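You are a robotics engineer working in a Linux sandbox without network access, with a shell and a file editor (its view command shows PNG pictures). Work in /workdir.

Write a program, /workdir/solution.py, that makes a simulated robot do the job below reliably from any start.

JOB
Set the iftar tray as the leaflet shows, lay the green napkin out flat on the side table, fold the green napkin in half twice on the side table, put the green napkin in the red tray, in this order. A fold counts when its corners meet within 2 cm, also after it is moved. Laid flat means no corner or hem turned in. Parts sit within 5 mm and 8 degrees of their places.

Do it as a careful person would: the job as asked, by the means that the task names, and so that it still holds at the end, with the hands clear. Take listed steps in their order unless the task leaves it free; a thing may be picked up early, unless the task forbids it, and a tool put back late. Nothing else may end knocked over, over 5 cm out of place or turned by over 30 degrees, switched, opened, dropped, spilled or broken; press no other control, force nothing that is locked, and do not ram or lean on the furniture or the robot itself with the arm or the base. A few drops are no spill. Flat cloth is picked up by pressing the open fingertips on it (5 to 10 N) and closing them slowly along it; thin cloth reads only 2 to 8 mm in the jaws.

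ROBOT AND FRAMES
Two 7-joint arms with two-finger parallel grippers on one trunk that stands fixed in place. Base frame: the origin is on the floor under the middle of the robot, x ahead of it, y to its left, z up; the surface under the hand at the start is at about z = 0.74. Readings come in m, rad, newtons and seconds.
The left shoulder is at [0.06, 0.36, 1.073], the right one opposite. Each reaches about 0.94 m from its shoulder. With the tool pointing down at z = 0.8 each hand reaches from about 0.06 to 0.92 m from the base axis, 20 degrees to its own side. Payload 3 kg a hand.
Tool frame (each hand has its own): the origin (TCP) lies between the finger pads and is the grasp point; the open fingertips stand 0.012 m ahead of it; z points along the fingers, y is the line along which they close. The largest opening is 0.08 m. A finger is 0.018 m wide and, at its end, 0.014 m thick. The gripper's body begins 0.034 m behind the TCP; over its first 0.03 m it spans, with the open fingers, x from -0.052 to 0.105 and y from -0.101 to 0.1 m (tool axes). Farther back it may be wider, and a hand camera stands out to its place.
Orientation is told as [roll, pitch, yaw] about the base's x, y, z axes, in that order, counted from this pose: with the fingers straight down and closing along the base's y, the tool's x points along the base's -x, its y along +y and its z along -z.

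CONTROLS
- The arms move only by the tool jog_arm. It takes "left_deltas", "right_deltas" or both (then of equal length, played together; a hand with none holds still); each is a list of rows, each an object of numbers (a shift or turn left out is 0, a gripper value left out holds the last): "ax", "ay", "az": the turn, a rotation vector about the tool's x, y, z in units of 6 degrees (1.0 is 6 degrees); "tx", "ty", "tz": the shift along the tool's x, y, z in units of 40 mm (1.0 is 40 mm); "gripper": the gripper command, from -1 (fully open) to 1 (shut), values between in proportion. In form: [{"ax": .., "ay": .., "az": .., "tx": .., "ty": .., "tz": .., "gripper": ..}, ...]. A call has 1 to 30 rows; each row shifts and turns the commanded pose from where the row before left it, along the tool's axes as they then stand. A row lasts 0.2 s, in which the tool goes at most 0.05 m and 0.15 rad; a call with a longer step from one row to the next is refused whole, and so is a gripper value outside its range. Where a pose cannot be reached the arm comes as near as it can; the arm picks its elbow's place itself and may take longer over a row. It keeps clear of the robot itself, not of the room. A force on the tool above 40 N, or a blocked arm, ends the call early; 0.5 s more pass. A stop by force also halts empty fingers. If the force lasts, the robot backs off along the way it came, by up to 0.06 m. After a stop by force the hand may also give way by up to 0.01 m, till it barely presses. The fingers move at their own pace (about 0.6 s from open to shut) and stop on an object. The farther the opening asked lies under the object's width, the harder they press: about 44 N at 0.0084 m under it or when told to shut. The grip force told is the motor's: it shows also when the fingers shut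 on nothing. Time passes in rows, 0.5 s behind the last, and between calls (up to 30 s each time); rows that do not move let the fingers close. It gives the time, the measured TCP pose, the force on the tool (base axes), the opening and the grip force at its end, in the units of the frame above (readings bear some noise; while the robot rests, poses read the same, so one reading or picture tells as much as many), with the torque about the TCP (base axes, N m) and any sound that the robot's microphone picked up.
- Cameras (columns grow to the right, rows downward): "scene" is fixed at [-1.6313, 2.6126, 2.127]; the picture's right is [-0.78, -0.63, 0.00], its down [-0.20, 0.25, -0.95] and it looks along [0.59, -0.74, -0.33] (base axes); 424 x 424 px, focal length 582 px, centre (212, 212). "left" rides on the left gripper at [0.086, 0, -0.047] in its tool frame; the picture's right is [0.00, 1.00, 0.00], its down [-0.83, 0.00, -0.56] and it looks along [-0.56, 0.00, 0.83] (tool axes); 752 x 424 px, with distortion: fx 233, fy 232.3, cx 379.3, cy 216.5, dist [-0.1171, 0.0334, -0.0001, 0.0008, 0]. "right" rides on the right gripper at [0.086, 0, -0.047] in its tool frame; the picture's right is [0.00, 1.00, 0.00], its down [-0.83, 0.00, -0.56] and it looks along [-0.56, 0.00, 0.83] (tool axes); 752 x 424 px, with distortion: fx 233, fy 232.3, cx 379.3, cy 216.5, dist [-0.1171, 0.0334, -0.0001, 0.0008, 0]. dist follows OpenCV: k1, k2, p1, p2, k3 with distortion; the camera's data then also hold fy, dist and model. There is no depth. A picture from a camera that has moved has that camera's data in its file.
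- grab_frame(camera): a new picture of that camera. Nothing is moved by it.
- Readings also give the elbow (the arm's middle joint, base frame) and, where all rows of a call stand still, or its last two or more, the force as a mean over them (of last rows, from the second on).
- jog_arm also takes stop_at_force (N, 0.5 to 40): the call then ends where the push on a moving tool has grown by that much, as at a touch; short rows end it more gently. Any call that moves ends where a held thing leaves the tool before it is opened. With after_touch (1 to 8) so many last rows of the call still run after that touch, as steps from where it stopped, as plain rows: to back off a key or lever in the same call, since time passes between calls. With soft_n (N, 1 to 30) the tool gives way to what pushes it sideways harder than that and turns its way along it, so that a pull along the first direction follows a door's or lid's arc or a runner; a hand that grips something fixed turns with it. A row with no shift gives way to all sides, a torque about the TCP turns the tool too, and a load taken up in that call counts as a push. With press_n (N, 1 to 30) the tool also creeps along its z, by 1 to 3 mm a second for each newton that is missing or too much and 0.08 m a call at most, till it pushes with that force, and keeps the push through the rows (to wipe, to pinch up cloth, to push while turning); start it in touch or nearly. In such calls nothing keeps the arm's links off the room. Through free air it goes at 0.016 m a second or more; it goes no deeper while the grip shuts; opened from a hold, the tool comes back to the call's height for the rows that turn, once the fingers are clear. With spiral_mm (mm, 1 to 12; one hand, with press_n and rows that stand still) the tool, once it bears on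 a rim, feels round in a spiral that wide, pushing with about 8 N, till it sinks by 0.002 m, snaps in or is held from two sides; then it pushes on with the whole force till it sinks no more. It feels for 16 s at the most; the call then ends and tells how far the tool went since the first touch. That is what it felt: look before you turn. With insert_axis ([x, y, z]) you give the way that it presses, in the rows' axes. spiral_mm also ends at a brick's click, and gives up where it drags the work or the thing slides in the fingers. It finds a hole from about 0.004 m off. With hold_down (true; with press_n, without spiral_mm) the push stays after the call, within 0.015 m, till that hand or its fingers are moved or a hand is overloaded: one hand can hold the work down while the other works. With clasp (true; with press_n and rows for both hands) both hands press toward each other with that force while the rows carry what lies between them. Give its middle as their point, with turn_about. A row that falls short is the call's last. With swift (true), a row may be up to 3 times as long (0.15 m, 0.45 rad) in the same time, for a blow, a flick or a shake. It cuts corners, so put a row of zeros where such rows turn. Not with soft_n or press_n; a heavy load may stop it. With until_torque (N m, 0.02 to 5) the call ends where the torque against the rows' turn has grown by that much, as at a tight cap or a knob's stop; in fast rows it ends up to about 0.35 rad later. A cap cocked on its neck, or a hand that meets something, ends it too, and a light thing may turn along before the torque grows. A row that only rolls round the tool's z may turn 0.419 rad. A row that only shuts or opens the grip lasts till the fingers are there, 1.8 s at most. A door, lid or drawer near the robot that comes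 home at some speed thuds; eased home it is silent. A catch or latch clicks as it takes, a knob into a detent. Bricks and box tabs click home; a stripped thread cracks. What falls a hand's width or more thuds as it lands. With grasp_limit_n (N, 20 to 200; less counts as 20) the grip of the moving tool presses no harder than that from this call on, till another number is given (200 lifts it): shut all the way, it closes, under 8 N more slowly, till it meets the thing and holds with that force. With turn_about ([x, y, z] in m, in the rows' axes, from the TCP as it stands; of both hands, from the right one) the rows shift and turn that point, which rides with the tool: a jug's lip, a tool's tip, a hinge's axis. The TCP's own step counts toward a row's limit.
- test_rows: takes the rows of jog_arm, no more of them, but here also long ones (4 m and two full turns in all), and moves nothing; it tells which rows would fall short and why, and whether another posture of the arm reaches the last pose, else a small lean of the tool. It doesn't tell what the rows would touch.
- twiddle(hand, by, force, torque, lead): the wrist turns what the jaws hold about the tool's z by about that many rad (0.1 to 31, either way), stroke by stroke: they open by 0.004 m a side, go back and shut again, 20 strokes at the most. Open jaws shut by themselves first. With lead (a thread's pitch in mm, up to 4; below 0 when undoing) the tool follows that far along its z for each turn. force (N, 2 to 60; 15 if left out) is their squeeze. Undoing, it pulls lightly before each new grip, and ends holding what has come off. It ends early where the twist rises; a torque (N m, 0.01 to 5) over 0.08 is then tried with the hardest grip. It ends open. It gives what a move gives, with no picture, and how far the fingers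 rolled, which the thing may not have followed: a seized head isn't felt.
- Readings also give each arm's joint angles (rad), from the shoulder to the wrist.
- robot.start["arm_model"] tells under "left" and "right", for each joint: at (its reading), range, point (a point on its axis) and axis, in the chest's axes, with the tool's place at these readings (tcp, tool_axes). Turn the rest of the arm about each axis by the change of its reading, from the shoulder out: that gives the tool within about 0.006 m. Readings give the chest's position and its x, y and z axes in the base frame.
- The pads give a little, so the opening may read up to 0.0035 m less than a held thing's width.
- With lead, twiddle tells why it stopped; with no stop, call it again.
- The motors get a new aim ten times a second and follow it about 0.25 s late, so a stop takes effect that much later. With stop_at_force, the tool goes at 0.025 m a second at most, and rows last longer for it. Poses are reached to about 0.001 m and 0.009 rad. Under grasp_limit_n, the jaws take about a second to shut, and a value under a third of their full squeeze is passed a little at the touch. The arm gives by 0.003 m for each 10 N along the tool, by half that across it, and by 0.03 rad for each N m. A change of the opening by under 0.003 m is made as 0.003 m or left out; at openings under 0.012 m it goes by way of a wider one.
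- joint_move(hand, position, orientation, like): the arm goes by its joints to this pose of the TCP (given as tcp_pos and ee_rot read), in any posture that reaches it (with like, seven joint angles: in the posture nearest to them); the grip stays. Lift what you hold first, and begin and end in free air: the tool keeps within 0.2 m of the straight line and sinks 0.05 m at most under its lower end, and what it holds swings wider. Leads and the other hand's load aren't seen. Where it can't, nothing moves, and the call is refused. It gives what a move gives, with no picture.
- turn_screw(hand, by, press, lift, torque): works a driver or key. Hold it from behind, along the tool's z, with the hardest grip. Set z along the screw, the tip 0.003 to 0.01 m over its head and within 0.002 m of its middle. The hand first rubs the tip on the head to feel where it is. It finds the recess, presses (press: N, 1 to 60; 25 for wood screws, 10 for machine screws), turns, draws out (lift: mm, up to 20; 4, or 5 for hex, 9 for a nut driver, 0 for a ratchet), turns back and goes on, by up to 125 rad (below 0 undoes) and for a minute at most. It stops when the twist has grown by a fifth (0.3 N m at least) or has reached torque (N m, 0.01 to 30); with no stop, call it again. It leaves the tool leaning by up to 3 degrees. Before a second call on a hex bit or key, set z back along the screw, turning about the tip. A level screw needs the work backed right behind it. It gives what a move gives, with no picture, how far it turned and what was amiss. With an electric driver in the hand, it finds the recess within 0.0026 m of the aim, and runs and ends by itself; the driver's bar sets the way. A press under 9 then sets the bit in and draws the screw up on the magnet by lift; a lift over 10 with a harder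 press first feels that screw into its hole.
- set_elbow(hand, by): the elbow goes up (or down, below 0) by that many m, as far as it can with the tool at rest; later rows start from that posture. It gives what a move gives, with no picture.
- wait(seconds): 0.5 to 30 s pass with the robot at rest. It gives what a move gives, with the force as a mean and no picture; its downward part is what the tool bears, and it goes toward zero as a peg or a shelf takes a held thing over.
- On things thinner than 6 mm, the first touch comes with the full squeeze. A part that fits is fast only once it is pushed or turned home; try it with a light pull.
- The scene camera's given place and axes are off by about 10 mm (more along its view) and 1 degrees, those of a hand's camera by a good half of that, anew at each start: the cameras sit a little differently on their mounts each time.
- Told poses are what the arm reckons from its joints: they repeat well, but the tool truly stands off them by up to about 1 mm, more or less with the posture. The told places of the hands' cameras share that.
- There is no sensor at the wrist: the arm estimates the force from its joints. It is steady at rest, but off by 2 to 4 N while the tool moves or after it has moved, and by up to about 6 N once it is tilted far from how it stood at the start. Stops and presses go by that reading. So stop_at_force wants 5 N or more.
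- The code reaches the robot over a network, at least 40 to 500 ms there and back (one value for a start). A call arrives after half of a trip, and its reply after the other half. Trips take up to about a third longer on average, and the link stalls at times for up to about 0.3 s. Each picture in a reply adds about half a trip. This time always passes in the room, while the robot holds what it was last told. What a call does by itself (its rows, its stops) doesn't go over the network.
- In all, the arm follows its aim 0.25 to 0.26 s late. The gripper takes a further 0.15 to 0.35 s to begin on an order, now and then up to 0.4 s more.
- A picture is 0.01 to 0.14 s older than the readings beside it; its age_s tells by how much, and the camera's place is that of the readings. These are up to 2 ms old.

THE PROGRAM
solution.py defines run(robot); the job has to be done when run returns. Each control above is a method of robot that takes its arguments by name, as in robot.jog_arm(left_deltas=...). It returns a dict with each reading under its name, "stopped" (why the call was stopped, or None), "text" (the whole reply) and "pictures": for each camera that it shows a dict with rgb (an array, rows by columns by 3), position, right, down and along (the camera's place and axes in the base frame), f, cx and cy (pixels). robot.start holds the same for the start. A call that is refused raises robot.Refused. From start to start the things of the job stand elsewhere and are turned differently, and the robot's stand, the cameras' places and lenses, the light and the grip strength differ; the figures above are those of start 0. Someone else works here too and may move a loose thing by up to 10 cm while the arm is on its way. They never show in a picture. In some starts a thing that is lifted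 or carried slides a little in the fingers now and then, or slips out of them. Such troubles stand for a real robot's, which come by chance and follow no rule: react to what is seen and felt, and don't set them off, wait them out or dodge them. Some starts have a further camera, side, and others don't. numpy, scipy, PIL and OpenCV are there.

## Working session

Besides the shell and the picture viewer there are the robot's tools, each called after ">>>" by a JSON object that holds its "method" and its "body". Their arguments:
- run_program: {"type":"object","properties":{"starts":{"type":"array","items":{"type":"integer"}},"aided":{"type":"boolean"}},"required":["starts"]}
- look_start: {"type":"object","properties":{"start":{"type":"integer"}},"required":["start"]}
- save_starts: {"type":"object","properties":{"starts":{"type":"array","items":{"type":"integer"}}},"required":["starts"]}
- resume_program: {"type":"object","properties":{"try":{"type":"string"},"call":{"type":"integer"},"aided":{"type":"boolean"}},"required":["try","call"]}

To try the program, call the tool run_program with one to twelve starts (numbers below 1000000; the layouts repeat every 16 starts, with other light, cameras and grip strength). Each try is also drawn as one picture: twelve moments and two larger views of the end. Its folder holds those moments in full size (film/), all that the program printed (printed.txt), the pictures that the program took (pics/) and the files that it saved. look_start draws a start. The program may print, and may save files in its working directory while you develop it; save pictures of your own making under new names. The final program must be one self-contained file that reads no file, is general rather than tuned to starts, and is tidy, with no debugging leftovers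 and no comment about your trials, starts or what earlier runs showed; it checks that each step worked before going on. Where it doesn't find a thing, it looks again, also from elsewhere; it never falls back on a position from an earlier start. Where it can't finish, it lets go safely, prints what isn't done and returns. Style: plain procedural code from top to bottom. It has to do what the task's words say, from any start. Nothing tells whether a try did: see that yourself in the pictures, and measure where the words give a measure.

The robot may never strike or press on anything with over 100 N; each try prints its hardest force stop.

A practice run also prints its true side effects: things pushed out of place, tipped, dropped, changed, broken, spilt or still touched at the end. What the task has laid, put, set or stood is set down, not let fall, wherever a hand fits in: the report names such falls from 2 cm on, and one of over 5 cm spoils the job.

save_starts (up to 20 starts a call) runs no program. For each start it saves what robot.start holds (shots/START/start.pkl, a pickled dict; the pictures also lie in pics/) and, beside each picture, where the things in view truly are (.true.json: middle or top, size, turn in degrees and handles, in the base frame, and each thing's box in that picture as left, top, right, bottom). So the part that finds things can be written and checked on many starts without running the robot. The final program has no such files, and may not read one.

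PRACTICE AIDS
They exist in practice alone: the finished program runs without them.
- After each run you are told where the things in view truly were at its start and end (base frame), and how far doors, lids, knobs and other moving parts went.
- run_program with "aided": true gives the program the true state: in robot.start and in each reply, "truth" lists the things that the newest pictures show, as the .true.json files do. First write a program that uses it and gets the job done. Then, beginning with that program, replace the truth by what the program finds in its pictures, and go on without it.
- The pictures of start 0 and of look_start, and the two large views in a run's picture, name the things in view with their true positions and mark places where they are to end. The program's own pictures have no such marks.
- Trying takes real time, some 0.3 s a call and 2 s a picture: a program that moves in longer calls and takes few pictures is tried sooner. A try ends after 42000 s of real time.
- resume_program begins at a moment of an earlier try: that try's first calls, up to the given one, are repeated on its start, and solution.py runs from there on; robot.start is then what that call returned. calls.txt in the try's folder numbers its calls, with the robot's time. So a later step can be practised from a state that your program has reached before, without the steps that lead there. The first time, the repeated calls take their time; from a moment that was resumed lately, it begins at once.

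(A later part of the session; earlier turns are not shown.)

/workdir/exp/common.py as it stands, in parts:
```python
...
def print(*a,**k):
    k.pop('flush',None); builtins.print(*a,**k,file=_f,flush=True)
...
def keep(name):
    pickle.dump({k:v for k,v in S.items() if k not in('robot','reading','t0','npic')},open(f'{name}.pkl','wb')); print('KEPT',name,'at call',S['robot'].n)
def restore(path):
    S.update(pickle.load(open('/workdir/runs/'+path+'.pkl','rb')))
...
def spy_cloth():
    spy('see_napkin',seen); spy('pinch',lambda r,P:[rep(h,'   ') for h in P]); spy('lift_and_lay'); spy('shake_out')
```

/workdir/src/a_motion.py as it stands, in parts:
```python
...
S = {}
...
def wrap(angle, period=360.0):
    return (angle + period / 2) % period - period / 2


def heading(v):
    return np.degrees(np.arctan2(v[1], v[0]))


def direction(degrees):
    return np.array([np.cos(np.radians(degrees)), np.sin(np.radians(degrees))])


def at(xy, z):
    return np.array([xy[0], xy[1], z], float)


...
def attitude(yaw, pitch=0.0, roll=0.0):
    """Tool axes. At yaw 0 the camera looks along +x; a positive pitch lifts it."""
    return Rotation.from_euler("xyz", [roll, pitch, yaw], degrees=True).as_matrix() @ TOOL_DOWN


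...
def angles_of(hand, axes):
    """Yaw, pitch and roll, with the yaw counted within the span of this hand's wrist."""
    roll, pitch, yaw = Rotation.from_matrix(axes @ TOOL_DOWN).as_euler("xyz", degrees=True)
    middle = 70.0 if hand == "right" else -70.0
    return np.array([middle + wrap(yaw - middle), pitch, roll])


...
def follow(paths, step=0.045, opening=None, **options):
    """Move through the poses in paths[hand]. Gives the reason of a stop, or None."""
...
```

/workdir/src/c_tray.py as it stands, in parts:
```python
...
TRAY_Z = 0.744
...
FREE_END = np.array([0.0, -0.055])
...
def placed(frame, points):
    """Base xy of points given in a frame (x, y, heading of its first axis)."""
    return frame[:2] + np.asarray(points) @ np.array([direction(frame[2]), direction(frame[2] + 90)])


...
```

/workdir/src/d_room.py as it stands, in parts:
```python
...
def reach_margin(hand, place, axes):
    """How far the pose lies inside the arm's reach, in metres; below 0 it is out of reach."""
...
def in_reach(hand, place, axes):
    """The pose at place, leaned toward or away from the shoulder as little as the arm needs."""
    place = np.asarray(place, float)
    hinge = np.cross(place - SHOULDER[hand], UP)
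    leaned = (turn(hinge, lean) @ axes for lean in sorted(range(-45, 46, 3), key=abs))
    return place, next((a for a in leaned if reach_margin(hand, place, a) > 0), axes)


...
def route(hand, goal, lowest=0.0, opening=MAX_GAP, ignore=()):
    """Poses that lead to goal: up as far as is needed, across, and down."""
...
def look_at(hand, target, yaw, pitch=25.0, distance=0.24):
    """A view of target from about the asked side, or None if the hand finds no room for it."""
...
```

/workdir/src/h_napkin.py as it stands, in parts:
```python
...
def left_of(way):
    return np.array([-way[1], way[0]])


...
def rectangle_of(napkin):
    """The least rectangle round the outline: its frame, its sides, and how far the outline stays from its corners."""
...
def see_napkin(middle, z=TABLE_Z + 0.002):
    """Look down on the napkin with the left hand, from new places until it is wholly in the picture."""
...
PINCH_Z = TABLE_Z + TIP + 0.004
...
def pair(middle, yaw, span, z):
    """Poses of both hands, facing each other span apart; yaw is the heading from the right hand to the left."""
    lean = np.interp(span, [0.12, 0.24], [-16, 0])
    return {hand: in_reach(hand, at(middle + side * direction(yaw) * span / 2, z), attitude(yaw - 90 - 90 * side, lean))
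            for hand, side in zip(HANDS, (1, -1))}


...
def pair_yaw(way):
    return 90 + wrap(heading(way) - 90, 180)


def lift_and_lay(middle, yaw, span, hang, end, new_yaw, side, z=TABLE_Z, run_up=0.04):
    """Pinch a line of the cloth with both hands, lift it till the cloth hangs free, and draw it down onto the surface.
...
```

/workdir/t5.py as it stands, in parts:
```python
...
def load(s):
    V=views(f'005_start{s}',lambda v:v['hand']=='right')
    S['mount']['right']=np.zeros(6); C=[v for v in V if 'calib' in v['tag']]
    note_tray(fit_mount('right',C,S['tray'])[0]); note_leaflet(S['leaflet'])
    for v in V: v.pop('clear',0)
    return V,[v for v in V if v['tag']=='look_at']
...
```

```bash
cd /workdir; cat src/h_napkin.py; cat exp/common.py; cat build.sh
```

```text
# ---------------------------------------------------------------- seeing the napkin

NAPKIN = 0.30
CLOTH_CELL = 0.001


def napkin_in(view, middle, z=TABLE_Z + 0.002):
    """The napkin's outline (counter-clockwise from above) and the plan it was taken from, or None."""
    grid = plan_grid(middle - 0.36, middle + 0.36, CLOTH_CELL)
    rgb, valid = plan_of(view, grid, z)
    red, green, blue = np.moveaxis(cv2.GaussianBlur(rgb, (0, 0), 0.8), -1, 0)
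    greenness = (green - red) / (green + 15)
    plain = np.median(greenness[valid & (np.abs(greenness) < 0.2)])
    mask = ((greenness > plain + 0.12) & (green > blue) & valid).astype(np.uint8)
    mask &= cv2.dilate(cv2.erode((greenness > plain + 0.22).astype(np.uint8), np.ones((5, 5))), np.ones((41, 41)))
    mask = cv2.morphologyEx(mask, cv2.MORPH_OPEN, np.ones((3, 3)))
    mask = cv2.morphologyEx(mask, cv2.MORPH_CLOSE, cv2.getStructuringElement(cv2.MORPH_ELLIPSE, (21, 21)))
    contour = max(cv2.findContours(mask, cv2.RETR_EXTERNAL, cv2.CHAIN_APPROX_NONE)[0], key=cv2.contourArea, default=None)
    if contour is None or cv2.contourArea(contour) * CLOTH_CELL ** 2 < 0.004:
        return None
    filled = cv2.fillPoly(np.zeros_like(mask), [contour], 1)
    outline = grid[contour[:, 0, 1], contour[:, 0, 0]]
    if cv2.contourArea(outline.astype(np.float32), oriented=True) < 0:
        outline = outline[::-1]
    hidden = cv2.erode(valid.astype(np.uint8), np.ones((7, 7)), borderValue=0) == 0
    return {"outline": outline, "middle": grid[filled > 0].mean(0), "area": filled.sum() * CLOTH_CELL ** 2,
            "whole": not (hidden & (filled > 0)).any(), "origin": grid[0, 0], "light": np.log(rgb[..., 0] + 20)}


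def left_of(way):
    return np.array([-way[1], way[0]])


def weave_along(napkin, start, end):
    """Whether the checked pattern just inside this stretch of outline runs along and across it."""
    length, way = np.linalg.norm(end - start), unit(end - start)
    strip = start + plan_grid([0.005, 0.006], [length - 0.005, 0.032], CLOTH_CELL) @ np.array([way, left_of(way)])
    light = cv2.GaussianBlur(sample(napkin["light"], (strip - napkin["origin"])[..., ::-1] / CLOTH_CELL), (0, 0), 1.2)
    slope = np.gradient(light, axis=0) + 1j * np.gradient(light, axis=1)
    pattern = (np.abs(slope) ** 2 * np.exp(4j * np.angle(slope))).sum() / ((np.abs(slope) ** 2).sum() + 1e-9)
    return abs(pattern) > 0.3 and abs(np.angle(pattern, deg=True)) / 4 < 6.5


def hems_of(napkin):
    """The straight stretches of the outline that follow the weave, longest first, each with the cloth to its left."""
    outline = napkin["outline"]
    bends = cv2.approxPolyDP(outline.astype(np.float32), 0.003, True)[:, 0]
    bends = sorted(int(np.linalg.norm(outline - bend, axis=1).argmin()) for bend in bends)
    stretches = []
    for first in bends:
        for last in bends:
            indices = np.arange(first, first + (last - first) % len(outline) + 1) % len(outline)
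            chord = outline[last] - outline[first]
            off = (outline[indices] - outline[first]) @ left_of(unit(chord))
            if np.linalg.norm(chord) > 0.05 and off.min() > -0.007 and off.max() < 0.012:
                stretches.append((np.linalg.norm(chord), indices))
    hems, used = [], np.zeros(len(outline), bool)
    for _, indices in sorted(stretches, key=lambda s: -s[0]):
        start, end = outline[indices[[0, -1]]]
        if used[indices].mean() < 0.3 and weave_along(napkin, start, end):
            used[indices] = True
            hems.append((start, end))
    return hems


def rectangle_of(napkin):
    """The least rectangle round the outline: its frame, its sides, and how far the outline stays from its corners."""
    centre, sides, angle = cv2.minAreaRect((napkin["outline"] / CLOTH_CELL).astype(np.float32))
    frame, sides = np.r_[np.array(centre) * CLOTH_CELL, angle], np.array(sides) * CLOTH_CELL
    if sides[0] < sides[1]:
        frame[2], sides = angle - 90, sides[::-1]
    corners = placed(frame, np.array([[1, 1], [-1, 1], [-1, -1], [1, -1]]) * sides / 2)
    return frame, sides, np.linalg.norm(napkin["outline"][:, None] - corners, axis=2).min(0)


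def lies_flat(napkin):
    _, sides, missing = rectangle_of(napkin)
    return napkin["area"] > 0.94 * NAPKIN ** 2 and sides.min() > NAPKIN - 0.012 and missing.max() < 0.014


def see_napkin(middle, z=TABLE_Z + 0.002):
    """Look down on the napkin with the left hand, from new places until it is wholly in the picture."""
    napkin = None
    for aside in ([0, 0], [0, 0], [0.12, 0], [-0.12, 0], [0, -0.12]):
        spot = napkin["middle"] if napkin else middle + aside
        axes = attitude(-90, 22)
        goal = in_reach("left", at(np.clip(spot, [0.36, -1], [0.62, 1]), 1.1) - axes @ CAMERA_PLACE, axes)
        follow({"left": route("left", goal)}, opening=MAX_GAP)
        napkin = napkin_in(look("left"), spot, z)
        if napkin and napkin["whole"]:
            break
    return napkin


# ---------------------------------------------------------------- handling cloth

PINCH_GAP = 0.04
PINCH_Z = TABLE_Z + TIP + 0.004
HANG_Z = 1.12


def holds_cloth(hand):
    return 0.0011 < gap(hand) < 0.02


def pinch(poses):
    """Press the open fingertips on the cloth, close them along it and lift a little. True if all hands hold it."""
    for hand, (place, axes) in poses.items():
        if follow({hand: route(hand, (place + 0.04 * UP, axes), 0.86, PINCH_GAP)}, opening=PINCH_GAP):
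            return False
    follow({hand: [goal] for hand, goal in poses.items()}, step=0.015)
    if any(np.linalg.norm(pose(hand)[0] - place) > 0.008 for hand, (place, _) in poses.items()):
        return False
    closing = [{"gripper": grip_value(opening)} for opening in (0.033, 0.026, 0.019, 0.012, 0.0)]
    jog({hand: [{}] * 4 + closing + [{}] for hand in poses}, press_n=7, grasp_limit_n=200)
    follow({hand: [(place + 0.02 * UP, axes)] for hand, (place, axes) in poses.items()}, step=0.007)
    return all(holds_cloth(hand) for hand in poses)


def let_go(hands):
    jog({hand: [{"gripper": grip_value(PINCH_GAP)}] for hand in hands})
    follow({hand: [(at(pose(hand)[0], max(0.87, pose(hand)[0][2])), pose(hand)[1])] for hand in hands}, step=0.03)


def pair(middle, yaw, span, z):
    """Poses of both hands, facing each other span apart; yaw is the heading from the right hand to the left."""
    lean = np.interp(span, [0.12, 0.24], [-16, 0])
    return {hand: in_reach(hand, at(middle + side * direction(yaw) * span / 2, z), attitude(yaw - 90 - 90 * side, lean))
            for hand, side in zip(HANDS, (1, -1))}


def follow_pairs(pairs, step=0.035):
    return follow({hand: [poses[hand] for poses in pairs] for hand in HANDS}, step=step)


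def pair_yaw(way):
    return 90 + wrap(heading(way) - 90, 180)


def lift_and_lay(middle, yaw, span, hang, end, new_yaw, side, z=TABLE_Z, run_up=0.04):
    """Pinch a line of the cloth with both hands, lift it till the cloth hangs free, and draw it down onto the surface.

    The cloth hangs by hang below the line. The line ends at end, having moved to the left of its
    heading if side is 1, else to its right, so that the cloth trails flat behind it."""
    if not pinch(pair(middle, yaw, span, PINCH_Z)):
        let_go(HANDS)
        return False
    way = side * left_of(direction(new_yaw))
    length = min(hang, NAPKIN)
    start, top = end - way * (length + run_up), z + hang + 0.05
    lifting = [pair(middle + (start - middle) * part, yaw + (new_yaw - yaw) * part, span, np.interp(part, [0, 0.5], [z + 0.7 * hang, top]))
               for part in np.linspace(0, 1, 5)]
    laying = [pair(end - way * back, new_yaw, span, z + TIP + height)
              for back, height in ((length, length), (0.5 * length, 0.45 * length), (0.03, 0.02), (0.0, 0.008))]
    held = not follow_pairs(lifting) and not follow_pairs(laying, 0.025)
    if not held:
        follow({hand: [(at(pose(hand)[0], z + 0.03), pose(hand)[1])] for hand in HANDS}, step=0.03)
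    let_go(HANDS)
    return held


def grips_on(napkin):
    """Poses in which the left hand could pinch a corner or another tip of the napkin, the best first."""
    outline, found = napkin["outline"], []
    ends = np.array([end for hem in hems_of(napkin) for end in hem] + [[9.0, 9.0]])
    for i in range(0, len(outline), 4):
        sides = unit(outline[(i + 35) % len(outline)] - outline[i]), unit(outline[i - 35] - outline[i])
        inward = left_of(unit(sides[0] - sides[1]))
        worth = inward @ sides[0] + 0.3 * min(2, (np.linalg.norm(ends - outline[i], axis=1) < 0.015).sum())
        found.append((worth, outline[i] + 0.025 * inward, inward))
    for _, xy, inward in sorted(found, key=lambda f: -f[0]):
        for yaw in sorted((-70 + wrap(heading(inward) + more + 70) for more in (90, -90)), key=lambda a: abs(a + 70)):
            goal = in_reach("left", at(xy, PINCH_Z), attitude(yaw))
            if on_table(xy, 0.035) and reach_margin("left", *goal) > 0 and clearance(*goal, PINCH_GAP) > 0.008:
                yield goal, inward


def on_table(xy, margin):
    front, left = S["table"]
    return xy[0] > front + margin and xy[1] < left - margin


def shake_out(napkin, spot, skip):
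    """Let the napkin hang from one tip and trail it onto the table, which lays its lowest corner free."""
    (place, axes), inward = next(itertools.islice(grips_on(napkin), 8 * skip, None), ((None, None), None))
    if place is None:
        return False
    if not pinch({"left": (place, axes)}):
        let_go(["left"])
        return False
    turned = turn(UP, -heading(inward)) @ axes
    end = max(S["table"][0] + 0.03, spot[0] - 0.2)
    path = [(at(place[:2] + 0.3 * (spot - place[:2]), 0.95), axes), (at([0.66, spot[1]], 1.17), turned)]
    path += [([x, spot[1], z], turned) for x, z in ((0.68, 1.14), (end + 0.17, 0.93), (end + 0.04, 0.79), (end, 0.762))]
    held = not follow({"left": [in_reach("left", *goal) for goal in path]}, step=0.04)
    let_go(["left"])
    return held


def hem_grip(start, end):
    """Middle, yaw and span of the two-handed pinch along this hem, or None if the hands have no room there."""
    way, span = unit(end - start), np.linalg.norm(end - start) - 0.028
    middle, yaw = (start + end) / 2 + 0.022 * left_of(way), pair_yaw(way)
    fits = all(on_table(place, 0.03) and reach_margin(hand, place, axes) > 0 and axes[2, 2] < -0.93
               and clearance(place, axes, PINCH_GAP) > 0.006 for hand, (place, axes) in pair(middle, yaw, span, PINCH_Z).items())
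    return (middle, yaw, span) if fits and span > 0.11 else None


def spread_napkin(spot):
    """Lay the napkin out flat round spot. Gives what is then seen of it, or None."""
    led, misses = None, 0
    for _ in range(12):
        follow({"right": route("right", in_reach("right", at(spot - [0.05, 0.36], 0.98), attitude(70)))})
        napkin = see_napkin(spot)
        if napkin is None or lies_flat(napkin):
            return napkin
        hems = [hem for hem in hems_of(napkin) if hem_grip(*hem)]
        hems.sort(key=lambda hem: -np.linalg.norm(hem[1] - hem[0]) + (0.0 if led is None else 0.06 * led @ left_of(unit(hem[0] - hem[1]))))
        if hems:
            middle, yaw, span = hem_grip(*hems[0])
            side = 1 if (hems[0][0] - hems[0][1]) @ direction(yaw) > 0 else -1
            led = np.array([-side, 0.0])
            worked = lift_and_lay(middle, yaw, span, 0.33, spot + 0.13 * led, 90, side)
        else:
            worked, led = shake_out(napkin, spot, misses), np.array([-1.0, 0.0])
        misses = 0 if worked else misses + 1
    return None


import pickle, time, builtins, sys, traceback
np.set_printoptions(precision=4,suppress=True,linewidth=200)
cv2.setNumThreads(1)
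_f=open('log.txt','w'); _p=open('log.pkl','wb')
def print(*a,**k):
    k.pop('flush',None); builtins.print(*a,**k,file=_f,flush=True)
def tr(name):
    return [t for t in S.get('truth',[]) if t['name']==name]
def _truth(r):
    if r.get('truth'):
        names={t['name'] for t in r['truth']}
        S['truth']=[t for t in S.get('truth',[]) if t['name'] not in names]+r['truth']
def look(hand,tag=''):
    r=S['robot'].grab_frame(camera=hand); _truth(r)
    v=dict(r['pictures'][hand],hand=hand,tool=pose(hand),gap=gap(hand))
    S['npic']=S.get('npic',-1)+1
    who='/'.join(f.name for f in traceback.extract_stack()[:-1] if f.name in globals() and f.name not in('run','main','_run'))
    pickle.dump(dict(v,rgb=cv2.imencode('.png',v['rgb'])[1],truth=r.get('truth'),tag=tag or who,n=S['npic'],mount={h:m.copy() for h,m in S['mount'].items()},state={k:S[k] for k in ('tray','leaflet','table','board','things') if k in S}),_p); _p.flush()
    print(f"  [pic {S['npic']} {hand} call {S['robot'].n} t {S['reading']['time']} {who}]")
    v['n']=S['npic']
    return v
def rep(h,tag=''):
    r=S['reading']; print(tag,'call',S['robot'].n,'t',r['time'],round(time.time()-S['t0']),r['stopped'],pose(h)[0],angles_of(h,pose(h)[1]).round(1),'F',force(h),'gap',gap(h),r[h+'_finger_force'],flush=True)
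def nap():
    n=tr('green napkin')[0]; print('   napkin',n['own_corners'],n['lies_open'],n['top_z']); return np.array(n['own_corners']),np.array(n['centre'])
def keep(name):
    pickle.dump({k:v for k,v in S.items() if k not in('robot','reading','t0','npic')},open(f'{name}.pkl','wb')); print('KEPT',name,'at call',S['robot'].n)
def restore(path):
    S.update(pickle.load(open('/workdir/runs/'+path+'.pkl','rb')))
class Wrap:
    def __init__(s,r): s.r=r; s.n=0
    def __getattr__(s,k):
        a=getattr(s.r,k)
        if k in('start','Refused'): return a
        def f(**kw):
            s.n+=1; r=a(**kw); _truth(r)
            extra=[l for l in r['text'].split('\n') if not l.startswith(('time','left_','right_','chest','head pan','taken','left joints','right joints','stops so far'))]
            if extra: print('    !',s.n,k,' | '.join(extra)[:300])
            return r
        return f
_run=globals().get('run')
def run(robot):
    robot=Wrap(robot)
    S.update(robot=robot,reading=robot.start,truth=robot.start.get('truth',[]),t0=time.time(),mount={h:np.zeros(6) for h in HANDS},obstacles={},wall=-1.0)
    try: (globals().get('main') or _run)(robot)
    except Exception: print(traceback.format_exc())
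_TRAYS=np.array([[.552,-.247],[.529,-.245],[.491,-.283],[.422,-.032],[.424,-.219],[.45,-.042],[.49,-.126],[.411,-.118],[.537,-.228],[.464,.047],[.423,-.036],[.448,-.175],[.42,-.087],[.542,-.252],[.447,-.12],[.434,-.162]])
def layout():
    c=[t for t in tr('red tray') if 'centre' in t][0]['centre']; return int(np.linalg.norm(_TRAYS-c[:2],axis=1).argmin())
import os
START=int(os.getcwd().split('start')[-1]) if 'start' in os.getcwd() else -1
def spy(name,after=None):
    f=globals()[name]
    def g(*a,**k):
        short=lambda x:'{..}' if isinstance(x,dict) else '[..]' if isinstance(x,list) and x and isinstance(x[0],dict) else np.round(x,4) if isinstance(x,float) else x
        r=f(*a,**k); print(f"{name} call {S['robot'].n} t {S['reading']['time']}:",*[short(x) for x in a],'->',short(r))
        if after: after(r,*a)
        return r
    globals()[name]=g
def true_room():
    T=[t for t in tr('red tray') if 'centre' in t][0]; note_tray(np.r_[T['centre'][:2],T['yaw']])
    L=tr('iftar tray leaflet')[0]; note_leaflet(np.r_[placed(np.r_[L['centre'][:2],L['yaw']],[0,-0.096]),L['yaw']])
    tb=tr('side table')[0]['top']; S['table']=(tb[0]-0.4,tb[1]+0.61); S['wall']=tb[1]-0.61
def seen(n,*a):
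    if n: print('   area',round(n['area']/0.09,3),n['whole'],*rectangle_of(n),'hems',[(int(1000*np.linalg.norm(b-a)),int(heading(b-a))) for a,b in hems_of(n)])
    if tr('green napkin'): nap()
def spy_cloth():
    spy('see_napkin',seen); spy('pinch',lambda r,P:[rep(h,'   ') for h in P]); spy('lift_and_lay'); spy('shake_out')
#!/bin/sh
cd /workdir; cat src/*.py exp/common.py exp/$1.py > solution.py; python3 -m py_compile solution.py
```

```bash
cd /workdir; cat exp/e5.py exp/e6.py exp/e7.py; cat dev.py naps.py sheet.py
```

```text
import os
def within_reach(hand, place, axes):
    outward = unit(at(place - SHOULDER[hand], 0))
    options=[turn(np.cross(outward, UP), lean) @ axes for lean in sorted(range(-45,46,3),key=abs)]
    return next((a for a in options if reach_margin(hand, place, a) > 0), axes)
def P(h,p,A): p=np.array(p,float); return (p,within_reach(h,p,A))
def pinch(h,xy,yaw,w,how,n=7):
    A=attitude(-80+wrap(yaw+80,180))
    follow({h:[P(h,at(xy,0.80),A)]},opening=w)
    follow({h:[P(h,at(xy,0.756),A)]},step=0.02)
    if how=='fast': jog({h:[{}]*4+[{'gripper':1},{}]},press_n=n)
    if how=='limit': jog({h:[{}]*4+[{'gripper':1},{}]},press_n=n,grasp_limit_n=40)
    if how=='steps': jog({h:[{}]*4+[{'gripper':grip_value(o)} for o in np.arange(w-0.006,0.005,-0.006)]+[{'gripper':1},{}]},press_n=n)
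    z=pose(h)[0][2]
    return z
def cloth(start):
    h='left'; tb=tr('side table')[0]['top']; Y=tb[1]+0.61-0.225; X=0.5
    C,N=nap(); c=C[3,:2]; d=unit(N[:2]-c)
    move('right',[0.45,Y-0.55,1.0],attitude(60))
    move(h,at(c,0.95))
    pinch(h,c+0.025*d,heading(d)+90,0.04,'steps'); rep(h)
    A=pose(h)[1]; A2=turn(UP,180-heading(d))@A
    follow({h:[P(h,at(pose(h)[0]+[-0.03,0.05,0],0.95),A),P(h,[0.4,Y,1.18],A2)]+[P(h,[x,Y,z],A2) for x,z in((0.42,1.14),(0.62,0.92),(0.75,0.8),(0.8,0.762))]},step=0.035); rep(h,'laid')
    set_fingers(h,0.04); move(h,pose(h)[0]+[0,0,0.1]); move(h,[0.55,Y,0.95]); look(h); nap()
    how,n={4:('fast',7),20:('limit',7),1:('steps',7),17:('fast',10)}[start]
    for mode,a,b,w in [('diag',.012,0,.03),('diag',.02,0,.02),('perp',.02,0,.02),('hem',.012,.012,.03),('hem',.02,.01,.024),('diag',.005,0,.03),('perp',.013,0,.016),('diag',.025,0,.04)]:
        C=np.array(tr('green napkin')[0]['own_corners']); c=C[1,:2]; d=unit(C[3,:2]-c)
        if mode=='hem': u=direction(heading(d)+45); xy=c+a*u+b*direction(heading(d)-45); yaw=heading(u)+90
        else: xy=c+a*d; yaw=heading(d)+(90 if mode=='diag' else 0)
        z=pinch(h,xy,yaw,w,how,n); g=gap(h)
        move(h,at(xy+0.02*d,0.8),step=0.02); look(h,'test'); k=np.array(tr('green napkin')[0]['own_corners'][1])-pose(h)[0]
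        print('TEST',how,n,mode,a,b,w,'z',z,'gap',g,gap(h),S['reading']['left_finger_force'],'corner out/side/z',np.round([-k[:2]@d,k[:2]@[-d[1],d[0]],k[2]],3),end=' ')
        move(h,at(xy,0.757),step=0.02); set_fingers(h,w); move(h,at(xy,0.83)); r=S['robot'].grab_frame(camera=h); _truth(r)
        print('after',np.round(np.array(tr('green napkin')[0]['own_corners'][1])-at(c,0.74),3))
def info(n):
    for t in tr(n): print('   ',n,t['centre'],t['yaw'],t['tilt'],'in tray',np.round(within(S['tray'],t['centre'][:2]),4))
def carry(n,p,A,w,q,B,w2,hover=0.02,zc=0.88,limit=25):
    h='right'; p=np.array(p); q=np.array(q)
    follow({h:[(at(p-0.06*A[:,2],max(zc,p[2]+0.06)),A),(p-0.045*A[:,2],A)]},opening=w); look(h,'over '+n)
    move(h,p,A,step=0.02); rep(h,'down'); set_fingers(h,0,grasp_limit_n=limit); rep(h,'shut')
    follow({h:[(at(p,zc),A),(at(q,zc),B),(q+[0,0,hover],B)]}); look(h,'hover '+n); rep(h); info(n)
    move(h,q,B,step=0.007); rep(h,'set'); set_fingers(h,w2); follow({h:[(q-0.06*B[:,2],B),(at(q-0.06*B[:,2],max(zc,q[2]+0.06)),B)]},step=0.03); look(h,'after '+n); info(n)
def tray(start):
    h='right'; T=[t for t in tr('red tray') if 'centre' in t][0]; note_tray(np.r_[T['centre'][:2],T['yaw']])
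    L=tr('iftar tray leaflet')[0]; note_leaflet(np.r_[placed(np.r_[L['centre'][:2],L['yaw']],[0,-0.096]),L['yaw']])
    park('left'); note_tray(calibrate(h)); F=S['tray']; G=placed(F,GLASS_RING); B=placed(F,BOWL_RING)
    c=lambda n:np.array(tr(n)[0]['centre']); A=attitude(90)
    move(h,at(pose(h)[0],0.98))
    if start==2:
        carry('steel coaster',c('steel coaster')+[0,0,0.007],A,0.08,at(G,0.744+0.015),A,0.075)
        carry('tea glass',c('tea glass')+[0,0,0.034],A,0.08,at(G,0.747+0.078),A,0.075,0.03,0.92)
        carry('glass cover',c('glass cover')+[0,0,0.012],A,0.04,at(G,0.835+0.023),A,0.04,0.02,0.9)
        move(h,[0.45,-0.4,0.95]); o=direction(F[2]+180); R=attitude(F[2]-90)
        carry('date bowl',at(c('date bowl')[:2]+0.039*o,0.75+0.026),R,0.03,at(B+0.039*o,0.744+0.026),R,0.02,0.02,0.92)
    else:
        g=tr('tea glass')[0]; hd=g['yaw']+90; E=placed(F,[0,-0.03])
        carry('tea glass',c('tea glass')+[0,0,0.006],attitude(hd),0.08,at(E,0.744+0.0265+0.006),attitude(hd),0.078,0.02,0.86)
        g=tr('tea glass')[0]; hd=g['yaw']+90; ax=unit(at(direction(hd),0.057)); A=attitude(hd,55); R=turn(np.cross(ax,UP),86.7)
        carry('tea glass',c('tea glass')+ax*0.03,A,0.08,at(E+direction(hd)*0.05,0.744+0.074),R@A,0.078,0.02,0.88)
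    keep('s')
def main(robot):
    start=int(os.getcwd().split('start')[-1])
    if start in (2,36): tray(start)
    else: cloth(start)
    if start==36:
        move('right',[0.45,-0.3,1.0],attitude(90,-45)); move('left',[0.45,0.08,1.0],attitude(70)); look('right','hand')
def away(spot): follow({"right": route("right", in_reach("right", at(spot - [0.05, 0.36], 0.98), attitude(70)))})
def main(robot):
    true_room(); spy_cloth()
    move('right',[0.42,S['tray'][1]-0.36,1.0],attitude(20)); print(calibrate('left'),S['tray'])
    spot=np.array([max(0.49,S['table'][0]+0.2),S['table'][1]-0.22]); S['spot']=spot
    n=spread_napkin(spot); keep('flat')
    if not n: return
    F,sides,_=rectangle_of(n); yaw=90+wrap(F[2]-90,90)
    new=(90,150,170,20)[START%4]
    lift_and_lay(F[:2],yaw,0.255,0.15,spot+0.06*left_of(direction(new)),new,1,run_up=0.03)
    away(spot); n=see_napkin(spot); keep('fold1')
    F,sides,_=rectangle_of(n); yaw=pair_yaw(direction(F[2]+90))
    lift_and_lay(F[:2],yaw,0.115,0.15,spot+[-0.06,0],90,1,run_up=0.03)
    away(spot); n=see_napkin(spot); keep('fold2')
def main(robot):
    restore('008_start4/flat')
    print(pinch(pair(np.array([0.395,0.105]),90,0.265,PINCH_Z)))
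    P=lambda x,z:pair(np.array([x,0.125]),90,0.265,z)
    follow_pairs([P(0.45,0.95),P(0.5,1.12)],0.045); look('right'); nap()
    def both(ds):
        return {h:[dict(zip(('tx','ty','tz'),map(float,pose(h)[1].T@np.array(d)/0.04))) for d in ds] for h in HANDS}
    for ds in ([[0.06,0,0],[-0.12,0,0],[0.12,0,0],[-0.06,0,0]],[[0,0,0.1],[0,0,-0.14],[0,0,0.14],[0,0,-0.1]]):
        print(jog(both(ds),swift=True)); robot.wait(seconds=1.0); rep('right'); nap()
    look('right')
    follow_pairs([P(x,z) for x,z in ((0.3,1.1),(0.33,1.05),(0.48,0.89),(0.6,0.772),(0.63,0.757))],0.035); nap()
    jog({h:[{}]*3+[{'gripper':grip_value(0.044)}] for h in HANDS},press_n=4); look('right'); nap(); rep('right')
    follow_pairs([P(0.63,0.86)]); nap(); move('left',[0.55,0.35,0.95])
    c=nap()[0][1]; look_at('right',c,135,-5,0.13); look_at('right',c,45,25,0.13); keep('s')
import sys,pickle,glob,time
for f in sorted(glob.glob('/workdir/src/*.py')): exec(compile(open(f).read(),f,'exec'))
np.set_printoptions(precision=4,suppress=True,linewidth=200)
PIX=0.0
def views(d,sel=None):
    if not d.startswith(('runs','/')): d='/workdir/runs/'+d
    f=open(f'{d}/log.pkl','rb'); V=[]
    while True:
        try: v=pickle.load(f)
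        except Exception: break
        S['mount']=v['mount']
        if sel is None or (sel(v) if callable(sel) else v['n'] in sel):
            v['rgb']=cv2.imdecode(v['rgb'],1); V.append(v); S.update(v['state'])
    S.setdefault('obstacles',{}); S.setdefault('wall',-1.0)
    return V
def tru(V,name):
    for v in V:
        t=[t for t in v['truth'] if t['name']==name]
        if t: return t
def save(n,im):
    im=np.clip(im,0,255).astype(np.uint8)
    cv2.imwrite(f'/workdir/v/{n}.png',im[...,::-1] if im.ndim==3 else im)
def tile(ims,cols):
    ims=list(ims)
    while len(ims)%cols: ims.append(ims[0]*0)
    return np.vstack([np.hstack(ims[i:i+cols]) for i in range(0,len(ims),cols)])
from dev import *
# naps.py RUNNO start start ... : plans of all see_napkin pictures
ims=[]; K=260
for s in sys.argv[2:]:
  for v in views(f'{sys.argv[1]}_start{s}',lambda v:'see_napkin' in v['tag']):
    n=napkin_in(v,camera_pose(v)[0][:2]); c=n['middle'] if n else camera_pose(v)[0][:2]; r=0.23 if not n or np.ptp(n['outline'],axis=0).max()>0.24 else 0.15; cell=2*r/K
    g=plan_grid(c-r,c+r+0.01,cell)[:K,:K]; im=plan_of(v,g,0.742)[0].copy(); px=lambda p:((p-g[0,0])/cell).astype(np.int32)[::-1].tolist()
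    for a,b in (hems_of(n) if n else []): cv2.line(im,px(a),px(b),(0,0,255),1)
    for k in (v['truth'] and tru([v],'green napkin') or [{'own_corners':[]}])[0]['own_corners']: cv2.circle(im,px(k[:2]),4,(255,0,0),1)
    im=im[::-1,::-1].copy(); cv2.putText(im,f"{s} {v['n']}",(5,18),0,0.6,(255,255,0),2); ims.append(im)
save('a',tile(ims,6))
from dev import *
# sheet.py run cols scale [n n n | a-b]  -> v/a.png
d,cols,sc=sys.argv[1],int(sys.argv[2]),float(sys.argv[3])
sel=[]
for a in sys.argv[4:]: sel+=list(range(int(a.split('-')[0]),int(a.split('-')[-1])+1))
ims=[]
for v in views(d,sel or None):
    im=cv2.resize(v['rgb'][::-1,::-1],None,fx=sc,fy=sc,interpolation=cv2.INTER_AREA)
    cv2.putText(im,f"{v['n']} {v['hand'][0]}",(5,18),0,0.6,(255,255,0),2); ims.append(im)
save('a',tile(ims,cols))
```

```bash
cd /workdir; python3 - <<'E'
import json
d=json.load(open('shots/4/pics/000_scene.true.json')) if __import__('os').path.exists('shots/4/pics/000_scene.true.json') else None
import glob
print(glob.glob('shots/4/**',recursive=True))
for t in (d if isinstance(d,list) else d.get('things',d)): print(t)
E
```

```text
['shots/4/', 'shots/4/start.pkl', 'shots/4/pics', 'shots/4/pics/000_scene.png', 'shots/4/pics/000_left.json', 'shots/4/pics/000_left.png', 'shots/4/pics/000_scene.json', 'shots/4/pics/000_scene.true.json', 'shots/4/pics/000_right.true.json', 'shots/4/pics/000_right.png', 'shots/4/pics/000_left.true.json', 'shots/4/pics/000_right.json']
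{'name': 'red tray', 'centre': [0.424, -0.219, 0.748], 'size': [0.22, 0.32, 0.016], 'yaw': -97.0, 'tilt': 0, 'foot_top_z': [0.74, 0.756], 'box': [206, 151, 257, 208]}
{'name': 'steel coaster', 'centre': [0.376, -0.582, 0.758], 'size': [0.06, 0.058, 0.016], 'yaw': 56.0, 'tilt': 0, 'foot_top_z': [0.75, 0.766], 'box': [296, 167, 309, 178]}
{'name': 'tea glass', 'centre': [0.663, -0.561, 0.767], 'size': [0.058, 0.057, 0.088], 'yaw': -85.0, 'tilt': 87, 'foot_top_z': [0.726, 0.808], 'box': [271, 122, 286, 141]}
{'name': 'glass cover', 'centre': [0.543, -0.46, 0.766], 'size': [0.062, 0.062, 0.033], 'yaw': -90.0, 'tilt': 0, 'foot_top_z': [0.75, 0.783], 'box': [263, 147, 274, 156]}
{'name': 'date bowl', 'centre': [0.398, -0.469, 0.762], 'size': [0.084, 0.082, 0.025], 'yaw': -90.0, 'tilt': 0, 'foot_top_z': [0.75, 0.775], 'box': [272, 164, 289, 179]}
{'name': 'date', 'centre': [0.294, -0.461, 0.759], 'size': [0.036, 0.018, 0.017], 'yaw': -115.0, 'tilt': 0, 'foot_top_z': [0.75, 0.767]}
{'name': 'date', 'centre': [0.449, -0.606, 0.749], 'size': [0.036, 0.018, 0.017], 'yaw': 149.0, 'tilt': 90, 'foot_top_z': [0.74, 0.758]}
{'name': 'date', 'centre': [0.479, -0.473, 0.759], 'size': [0.036, 0.018, 0.017], 'yaw': 92.0, 'tilt': 0, 'foot_top_z': [0.75, 0.767]}
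{'name': 'green napkin', 'centre': [0.398, 0.035, 0.757], 'corners': [[0.3, 0.021, 0.741], [0.468, -0.062, 0.741], [0.51, 0.031, 0.745], [0.404, 0.145, 0.741]], 'top_z': 0.793, 'own_corners': [[0.36, 0.022, 0.741], [0.319, 0.079, 0.743], [0.37, 0.103, 0.759], [0.468, -0.062, 0.741]], 'lies_open': 0.31, 'box': [157, 172, 199, 208]}
{'name': 'side table', 'top': [0.625, -0.265, 0.74], 'size': [1.22, 0.8], 'yaw': -90.0}
{'name': 'red tray', 'top': [0.369, -0.213, 0.744], 'size': [0.2, 0.196], 'yaw': -97.0}
{'name': 'wooden board', 'centre': [0.433, -0.504, 0.745], 'size': [0.17, 0.3, 0.01], 'yaw': -90.0, 'tilt': 0, 'foot_top_z': [0.74, 0.75], 'box': [258, 144, 309, 195]}
{'name': 'iftar tray leaflet', 'centre': [0.768, -0.273, 0.873], 'size': [0.42, 0.193, 0.265], 'yaw': -100.0, 'tilt': 0, 'foot_top_z': [0.74, 1.005], 'box': [182, 74, 269, 143]}
```

View /workdir/start0/pics/000_right.png

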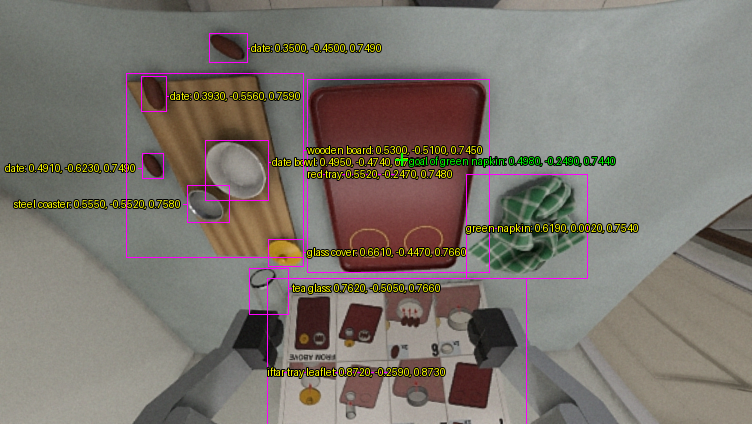

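```bash
cd /workdir; cat > exp/e8.py <<'E'
def away(spot): follow({"right": route("right", in_reach("right", at(spot - [0.05, 0.36], 0.98), attitude(70)))})
def main(robot):
    restore('008_start4/flat'); spy_cloth(); spot=S['spot']; print(spot,S['table'],S['tray'])
    lift_and_lay(np.array([0.512,0.105]),90,0.24,0.15,spot+[0.06,0],90,-1,run_up=0.03)
    away(spot); n=see_napkin(spot); keep('fold1')
    F,sides,_=rectangle_of(n); yaw=heading(direction(F[2]+90)); yaw=wrap(yaw,180)
    for y in (yaw,yaw+180):
        print(y,[(reach_margin(h,*p),angles_of(h,p[1])) for h,p in pair(F[:2],y,0.11,PINCH_Z).items()])
    look_at('left',at(spot,0.74),-90,45,0.25)
E
./build.sh e8
```

```text
(no output)
```

>>> {"method": "resume_program", "body": {"try": "008_start4", "call": 32, "aided": true}}

```text
start 4: the program ran to its end; ended at 128 s after 14 calls; force stops 0; side effects: none; picture: runs/012_start4/film.png
truly, at the start (base frame, m): red tray middle [0.424, -0.219, 0.748], turned -97.0 degrees; steel coaster middle [0.376, -0.582, 0.758], turned 56.0 degrees; tea glass middle [0.663, -0.561, 0.767], turned -85.0 degrees; glass cover middle [0.543, -0.46, 0.766], turned -90.0 degrees; date bowl middle [0.398, -0.469, 0.762], turned -90.0 degrees; date middle [0.294, -0.461, 0.759], turned -115.0 degrees; date middle [0.449, -0.606, 0.749], turned 149.0 degrees; date middle [0.479, -0.473, 0.759], turned 92.0 degrees; green napkin middle [0.398, 0.035, 0.757], its own corners [[0.36, 0.022, 0.741], [0.319, 0.079, 0.743], [0.37, 0.103, 0.759], [0.468, -0.062, 0.741]], 31% lying open; side table top [0.625, -0.265, 0.74], turned -90.0 degrees; red tray top [0.369, -0.213, 0.744], turned -97.0 degrees; wooden board middle [0.433, -0.504, 0.745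], turned -90.0 degrees; iftar tray leaflet middle [0.768, -0.273, 0.873], turned -100.0 degrees
truly, at the end (base frame, m): red tray middle [0.424, -0.219, 0.748], turned -97.0 degrees; steel coaster middle [0.376, -0.582, 0.758], turned 56.0 degrees; tea glass middle [0.663, -0.561, 0.767], turned -85.0 degrees; glass cover middle [0.543, -0.46, 0.766], turned -90.0 degrees; date bowl middle [0.398, -0.469, 0.762], turned -90.0 degrees; date middle [0.479, -0.473, 0.759], turned 92.0 degrees; green napkin middle [0.491, 0.128, 0.742], its own corners [[0.42, 0.277, 0.741], [0.455, -0.011, 0.743], [0.414, -0.027, 0.741], [0.42, 0.269, 0.745]], 49% lying open; side table top [0.625, -0.265, 0.74], turned -90.0 degrees; red tray top [0.369, -0.213, 0.744], turned -97.0 degrees; wooden board middle [0.433, -0.504, 0.745], turned -90.0 degrees; iftar tray leaflet middle [0.768, -0.273, 0.873], turned -100.0 degrees
```

```bash
cd /workdir; cat runs/012_start4/log.txt; python3 sheet.py 012_start4 2 1
```

```text
[0.49  0.125] (0.22499999999999998, 0.345) [  0.424  -0.219 -97.   ]
pinch call 5 t 109.5: {..} -> True
    call 5 t 109.5 77 None [0.512  0.2255 0.7732] [-90.   -0.2  -0.3] F [ 0.2  1.1 -0.3] gap 0.0018 32.2
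    call 5 t 109.5 77 None [ 0.5115 -0.0158  0.7723] [90.  -0.1  0.4] F [-0.3 -0.2 -0.5] gap 0.002 31.8
lift_and_lay call 9 t 119.0: [0.512 0.105] 90 0.24 0.15 [0.55  0.125] 90 -1 -> True
  [pic 0 left call 12 t 124.6 see_napkin]
see_napkin call 12 t 124.6: [0.49  0.125] -> {..}
   area 0.481 True [  0.4887   0.1307 -89.0906] [0.3065 0.1472] [0.0071 0.0009 0.0115 0.0044] hems [(303, 89), (293, -90), (139, -175), (138, 0)]
   napkin [[0.42, 0.277, 0.741], [0.455, -0.011, 0.743], [0.414, -0.027, 0.741], [0.42, 0.269, 0.745]] 0.49 0.757
KEPT fold1 at call 12
0.909380316734314 [(np.float64(0.1127209497129706), array([-179.0906,  -16.    ,    0.    ])), (np.float64(0.13739378969651475), array([  0.9094, -16.    ,   0.    ]))]
180.9093803167343 [(np.float64(0.10545463761280074), array([  0.9094, -16.    ,   0.    ])), (np.float64(0.04698032487616233), array([180.9094, -16.    ,   0.    ]))]
  [pic 1 left call 14 t 127.2 look_at]
```

View /workdir/v/a.png

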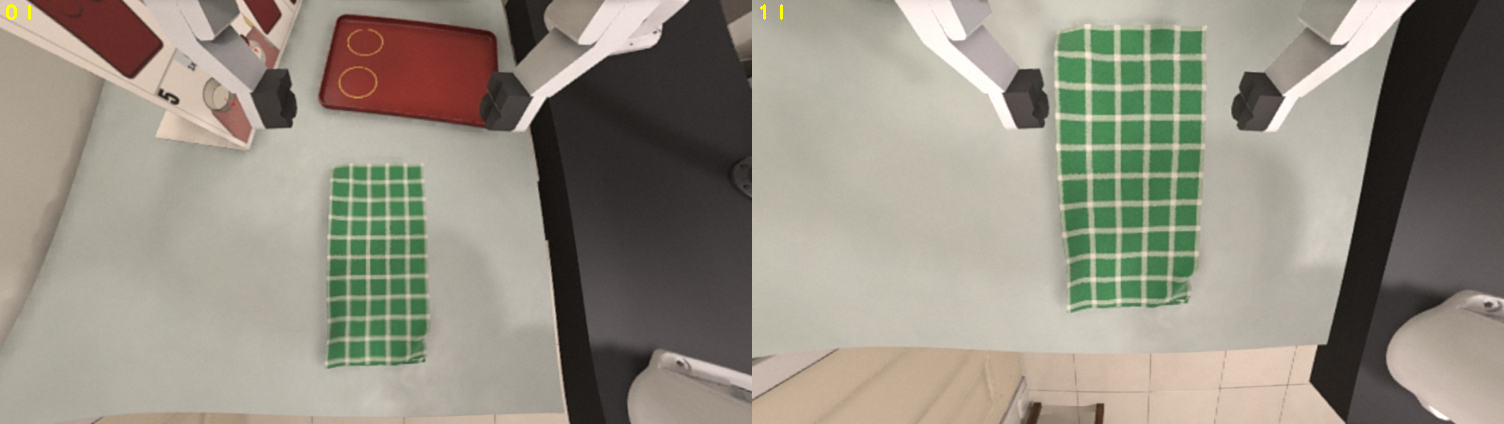

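```bash
cd /workdir
cat > exp/e8.py <<'E'
def away(spot): follow({"right": route("right", in_reach("right", at(spot - [0.05, 0.36], 0.98), attitude(70)))})
def main(robot):
    restore('008_start4/flat'); spy_cloth(); spot=S['spot']
    lift_and_lay(np.array([0.512,0.105]),90,0.24,0.15,spot-[0,.02]+0.07*direction(45),135,-1,run_up=0.03)
    away(spot); n=see_napkin(spot); keep('fold1')
    F,sides,_=rectangle_of(n); yaw=pair_yaw(direction(F[2]+90))
    lift_and_lay(F[:2],yaw,0.105,0.15,spot+[-0.06,-0.05],90,1,run_up=0.03)
    away(spot); n=see_napkin(spot); keep('fold2')
    look_at('left',at(n['middle'],0.74),-150,45,0.2)
    F,sides,_=rectangle_of(n); yaw=90+wrap(F[2]-90,90); way=left_of(direction(yaw))
    edge=((n['outline']-F[:2])@way).max()
    lift_and_lay(F[:2]+way*(edge-0.02),yaw,0.105,0.135,placed(S['tray'],FREE_END+[0,-0.055]),S['tray'][2]+180,1,z=TRAY_Z,run_up=0.0)
    away(spot-[0,0.2]); n=see_napkin(placed(S['tray'],FREE_END),0.75)
    look_at('left',at(n['middle'],0.74),-60,45,0.22)
E
./build.sh e8
```

```text
(no output)
```

>>> {"method": "resume_program", "body": {"try": "008_start4", "call": 32, "aided": true}}

```text
start 4: the program ran to its end; ended at 212 s after 48 calls; force stops 0; side effects: none; picture: runs/013_start4/film.png
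truly, at the start (base frame, m): red tray middle [0.424, -0.219, 0.748], turned -97.0 degrees; steel coaster middle [0.376, -0.582, 0.758], turned 56.0 degrees; tea glass middle [0.663, -0.561, 0.767], turned -85.0 degrees; glass cover middle [0.543, -0.46, 0.766], turned -90.0 degrees; date bowl middle [0.398, -0.469, 0.762], turned -90.0 degrees; date middle [0.294, -0.461, 0.759], turned -115.0 degrees; date middle [0.449, -0.606, 0.749], turned 149.0 degrees; date middle [0.479, -0.473, 0.759], turned 92.0 degrees; green napkin middle [0.398, 0.035, 0.757], its own corners [[0.36, 0.022, 0.741], [0.319, 0.079, 0.743], [0.37, 0.103, 0.759], [0.468, -0.062, 0.741]], 31% lying open; side table top [0.625, -0.265, 0.74], turned -90.0 degrees; red tray top [0.369, -0.213, 0.744], turned -97.0 degrees; wooden board middle [0.433, -0.504, 0.745], turned -90.0 degrees; iftar tray leaflet middle [0.768, -0.273, 0.873], turned -100.0 degrees
truly, at the end (base frame, m): red tray middle [0.424, -0.219, 0.748], turned -97.0 degrees; steel coaster middle [0.376, -0.582, 0.758], turned 56.0 degrees; tea glass middle [0.663, -0.561, 0.767], turned -85.0 degrees; glass cover middle [0.543, -0.46, 0.766], turned -90.0 degrees; date bowl middle [0.398, -0.469, 0.762], turned -90.0 degrees; date middle [0.294, -0.461, 0.759], turned -115.0 degrees; date middle [0.449, -0.606, 0.749], turned 149.0 degrees; date middle [0.479, -0.473, 0.759], turned 92.0 degrees; green napkin middle [0.385, -0.188, 0.752], its own corners [[0.437, -0.101, 0.747], [0.467, -0.109, 0.746], [0.429, -0.323, 0.746], [0.399, -0.29, 0.745]], 35% lying open; side table top [0.625, -0.265, 0.74], turned -90.0 degrees; red tray top [0.369, -0.213, 0.744], turned -97.0 degrees; wooden board middle [0.433,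 -0.504, 0.745], turned -90.0 degrees; iftar tray leaflet middle [0.768, -0.273, 0.873], turned -100.0 degrees
```

```bash
cd /workdir; cat runs/013_start4/log.txt; python3 sheet.py 013_start4 2 0.8 1-4
```

```text
pinch call 5 t 115.1: {..} -> True
    call 5 t 115.1 146 None [0.5116 0.2259 0.7726] [-90.   -0.2  -0.3] F [ 1.8 -0.1 -0.2] gap 0.0018 31.9
    call 5 t 115.1 146 None [ 0.511  -0.0155  0.7735] [90.1 -0.1  0.1] F [ 0.  -1.1 -1.9] gap 0.0022 7.3
lift_and_lay call 9 t 124.9: [0.512 0.105] 90 0.24 0.15 [0.5395 0.1545] 135 -1 -> True
  [pic 0 left call 12 t 132.1 see_napkin]
see_napkin call 12 t 132.1: [0.49  0.125] -> {..}
   area 0.486 True [  0.4935   0.1208 -46.8476] [0.3109 0.1507] [0.0087 0.0065 0.0235 0.0041] hems [(303, 132), (244, -46), (140, 44), (120, -133)]
   napkin [[0.348, 0.185, 0.741], [0.566, -0.006, 0.743], [0.548, -0.049, 0.741], [0.354, 0.173, 0.744]] 0.51 0.757
KEPT fold1 at call 12
pinch call 17 t 153.0: {..} -> True
    call 17 t 153.0 528 None [0.5313 0.1564 0.7736] [-137.   -16.2    0. ] F [-2.3 -1.6 -2. ] gap 0.0029 6.3
    call 17 t 153.0 528 None [0.4555 0.0847 0.7733] [ 43.2 -16.1  -0.1] F [ 1.6  3.5 -1.1] gap 0.002 31.9
lift_and_lay call 21 t 163.1: [0.4935 0.1208] 43.1524 0.105 0.15 [0.43  0.075] 90 1 -> True
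  [pic 1 left call 24 t 168.6 see_napkin]
see_napkin call 24 t 168.6: [0.49  0.125] -> {..}
   area 0.284 True [  0.499    0.087  -86.3785] [0.1881 0.1763] [0.0379 0.035  0.0338 0.0157] hems [(117, -93), (68, 82), (60, 0)]
   napkin [[0.588, 0.085, 0.741], [0.58, 0.083, 0.753], [0.56, -0.008, 0.741], [0.541, 0.019, 0.741]] 0.29 0.773
KEPT fold2 at call 24
  [pic 2 left call 26 t 172.7 look_at]
pinch call 31 t 187.8: {..} -> True
    call 31 t 187.8 849 None [0.4269 0.1356 0.7736] [-86.6 -16.   -0.3] F [ 0.6  0.2 -1. ] gap 0.0106 29.7
    call 31 t 187.8 849 None [0.4331 0.0296 0.7713] [ 93.5 -15.4   0.3] F [-1.1  0.9 -1.5] gap 0.0024 32.1
lift_and_lay call 35 t 198.2: [0.431  0.0827] 93.6215 0.105 0.135 [ 0.3148 -0.2056] 83.0 1 -> True
    ! 37 jog_arm left hand out of reach, approached as far as the arm can: row 5 (row 5: the arm would meet the other arm; short by 0.024 m and 0.07 rad)
  [pic 3 left call 38 t 202.9 see_napkin]
    ! 39 jog_arm left hand out of reach, approached as far as the arm can: row 2 (row 2: the arm would meet the other arm; short by 0.029 m and 0.105 rad)
  [pic 4 left call 40 t 204.6 see_napkin]
    ! 41 jog_arm left hand out of reach, approached as far as the arm can: row 2 (row 2: the arm would meet the other arm; short by 0.03 m and 0.105 rad)
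  [pic 5 left call 42 t 206.3 see_napkin]
    ! 43 jog_arm left hand out of reach, approached as far as the arm can: row 2 (row 2: the arm would meet the other arm; short by 0.03 m and 0.105 rad)
  [pic 6 left call 44 t 208.1 see_napkin]
    ! 45 jog_arm left hand out of reach, approached as far as the arm can: row 2 (row 2: the arm would meet the other arm; short by 0.03 m and 0.105 rad)
  [pic 7 left call 46 t 209.8 see_napkin]
see_napkin call 46 t 209.8: [ 0.3694 -0.2123] 0.75 -> {..}
   area 0.324 False [ 0.3746 -0.1856 76.251 ] [0.2387 0.1555] [0.0772 0.0157 0.007  0.0081] hems [(195, 76), (138, -10), (90, -110)]
   napkin [[0.437, -0.101, 0.747], [0.467, -0.109, 0.746], [0.429, -0.323, 0.746], [0.399, -0.29, 0.745]] 0.35 0.792
    ! 47 jog_arm left hand out of reach, approached as far as the arm can: row 2 (row 2: the arm would meet the other arm; short by 0.008 m and 0.07 rad)
  [pic 8 left call 48 t 211.6 look_at]
```

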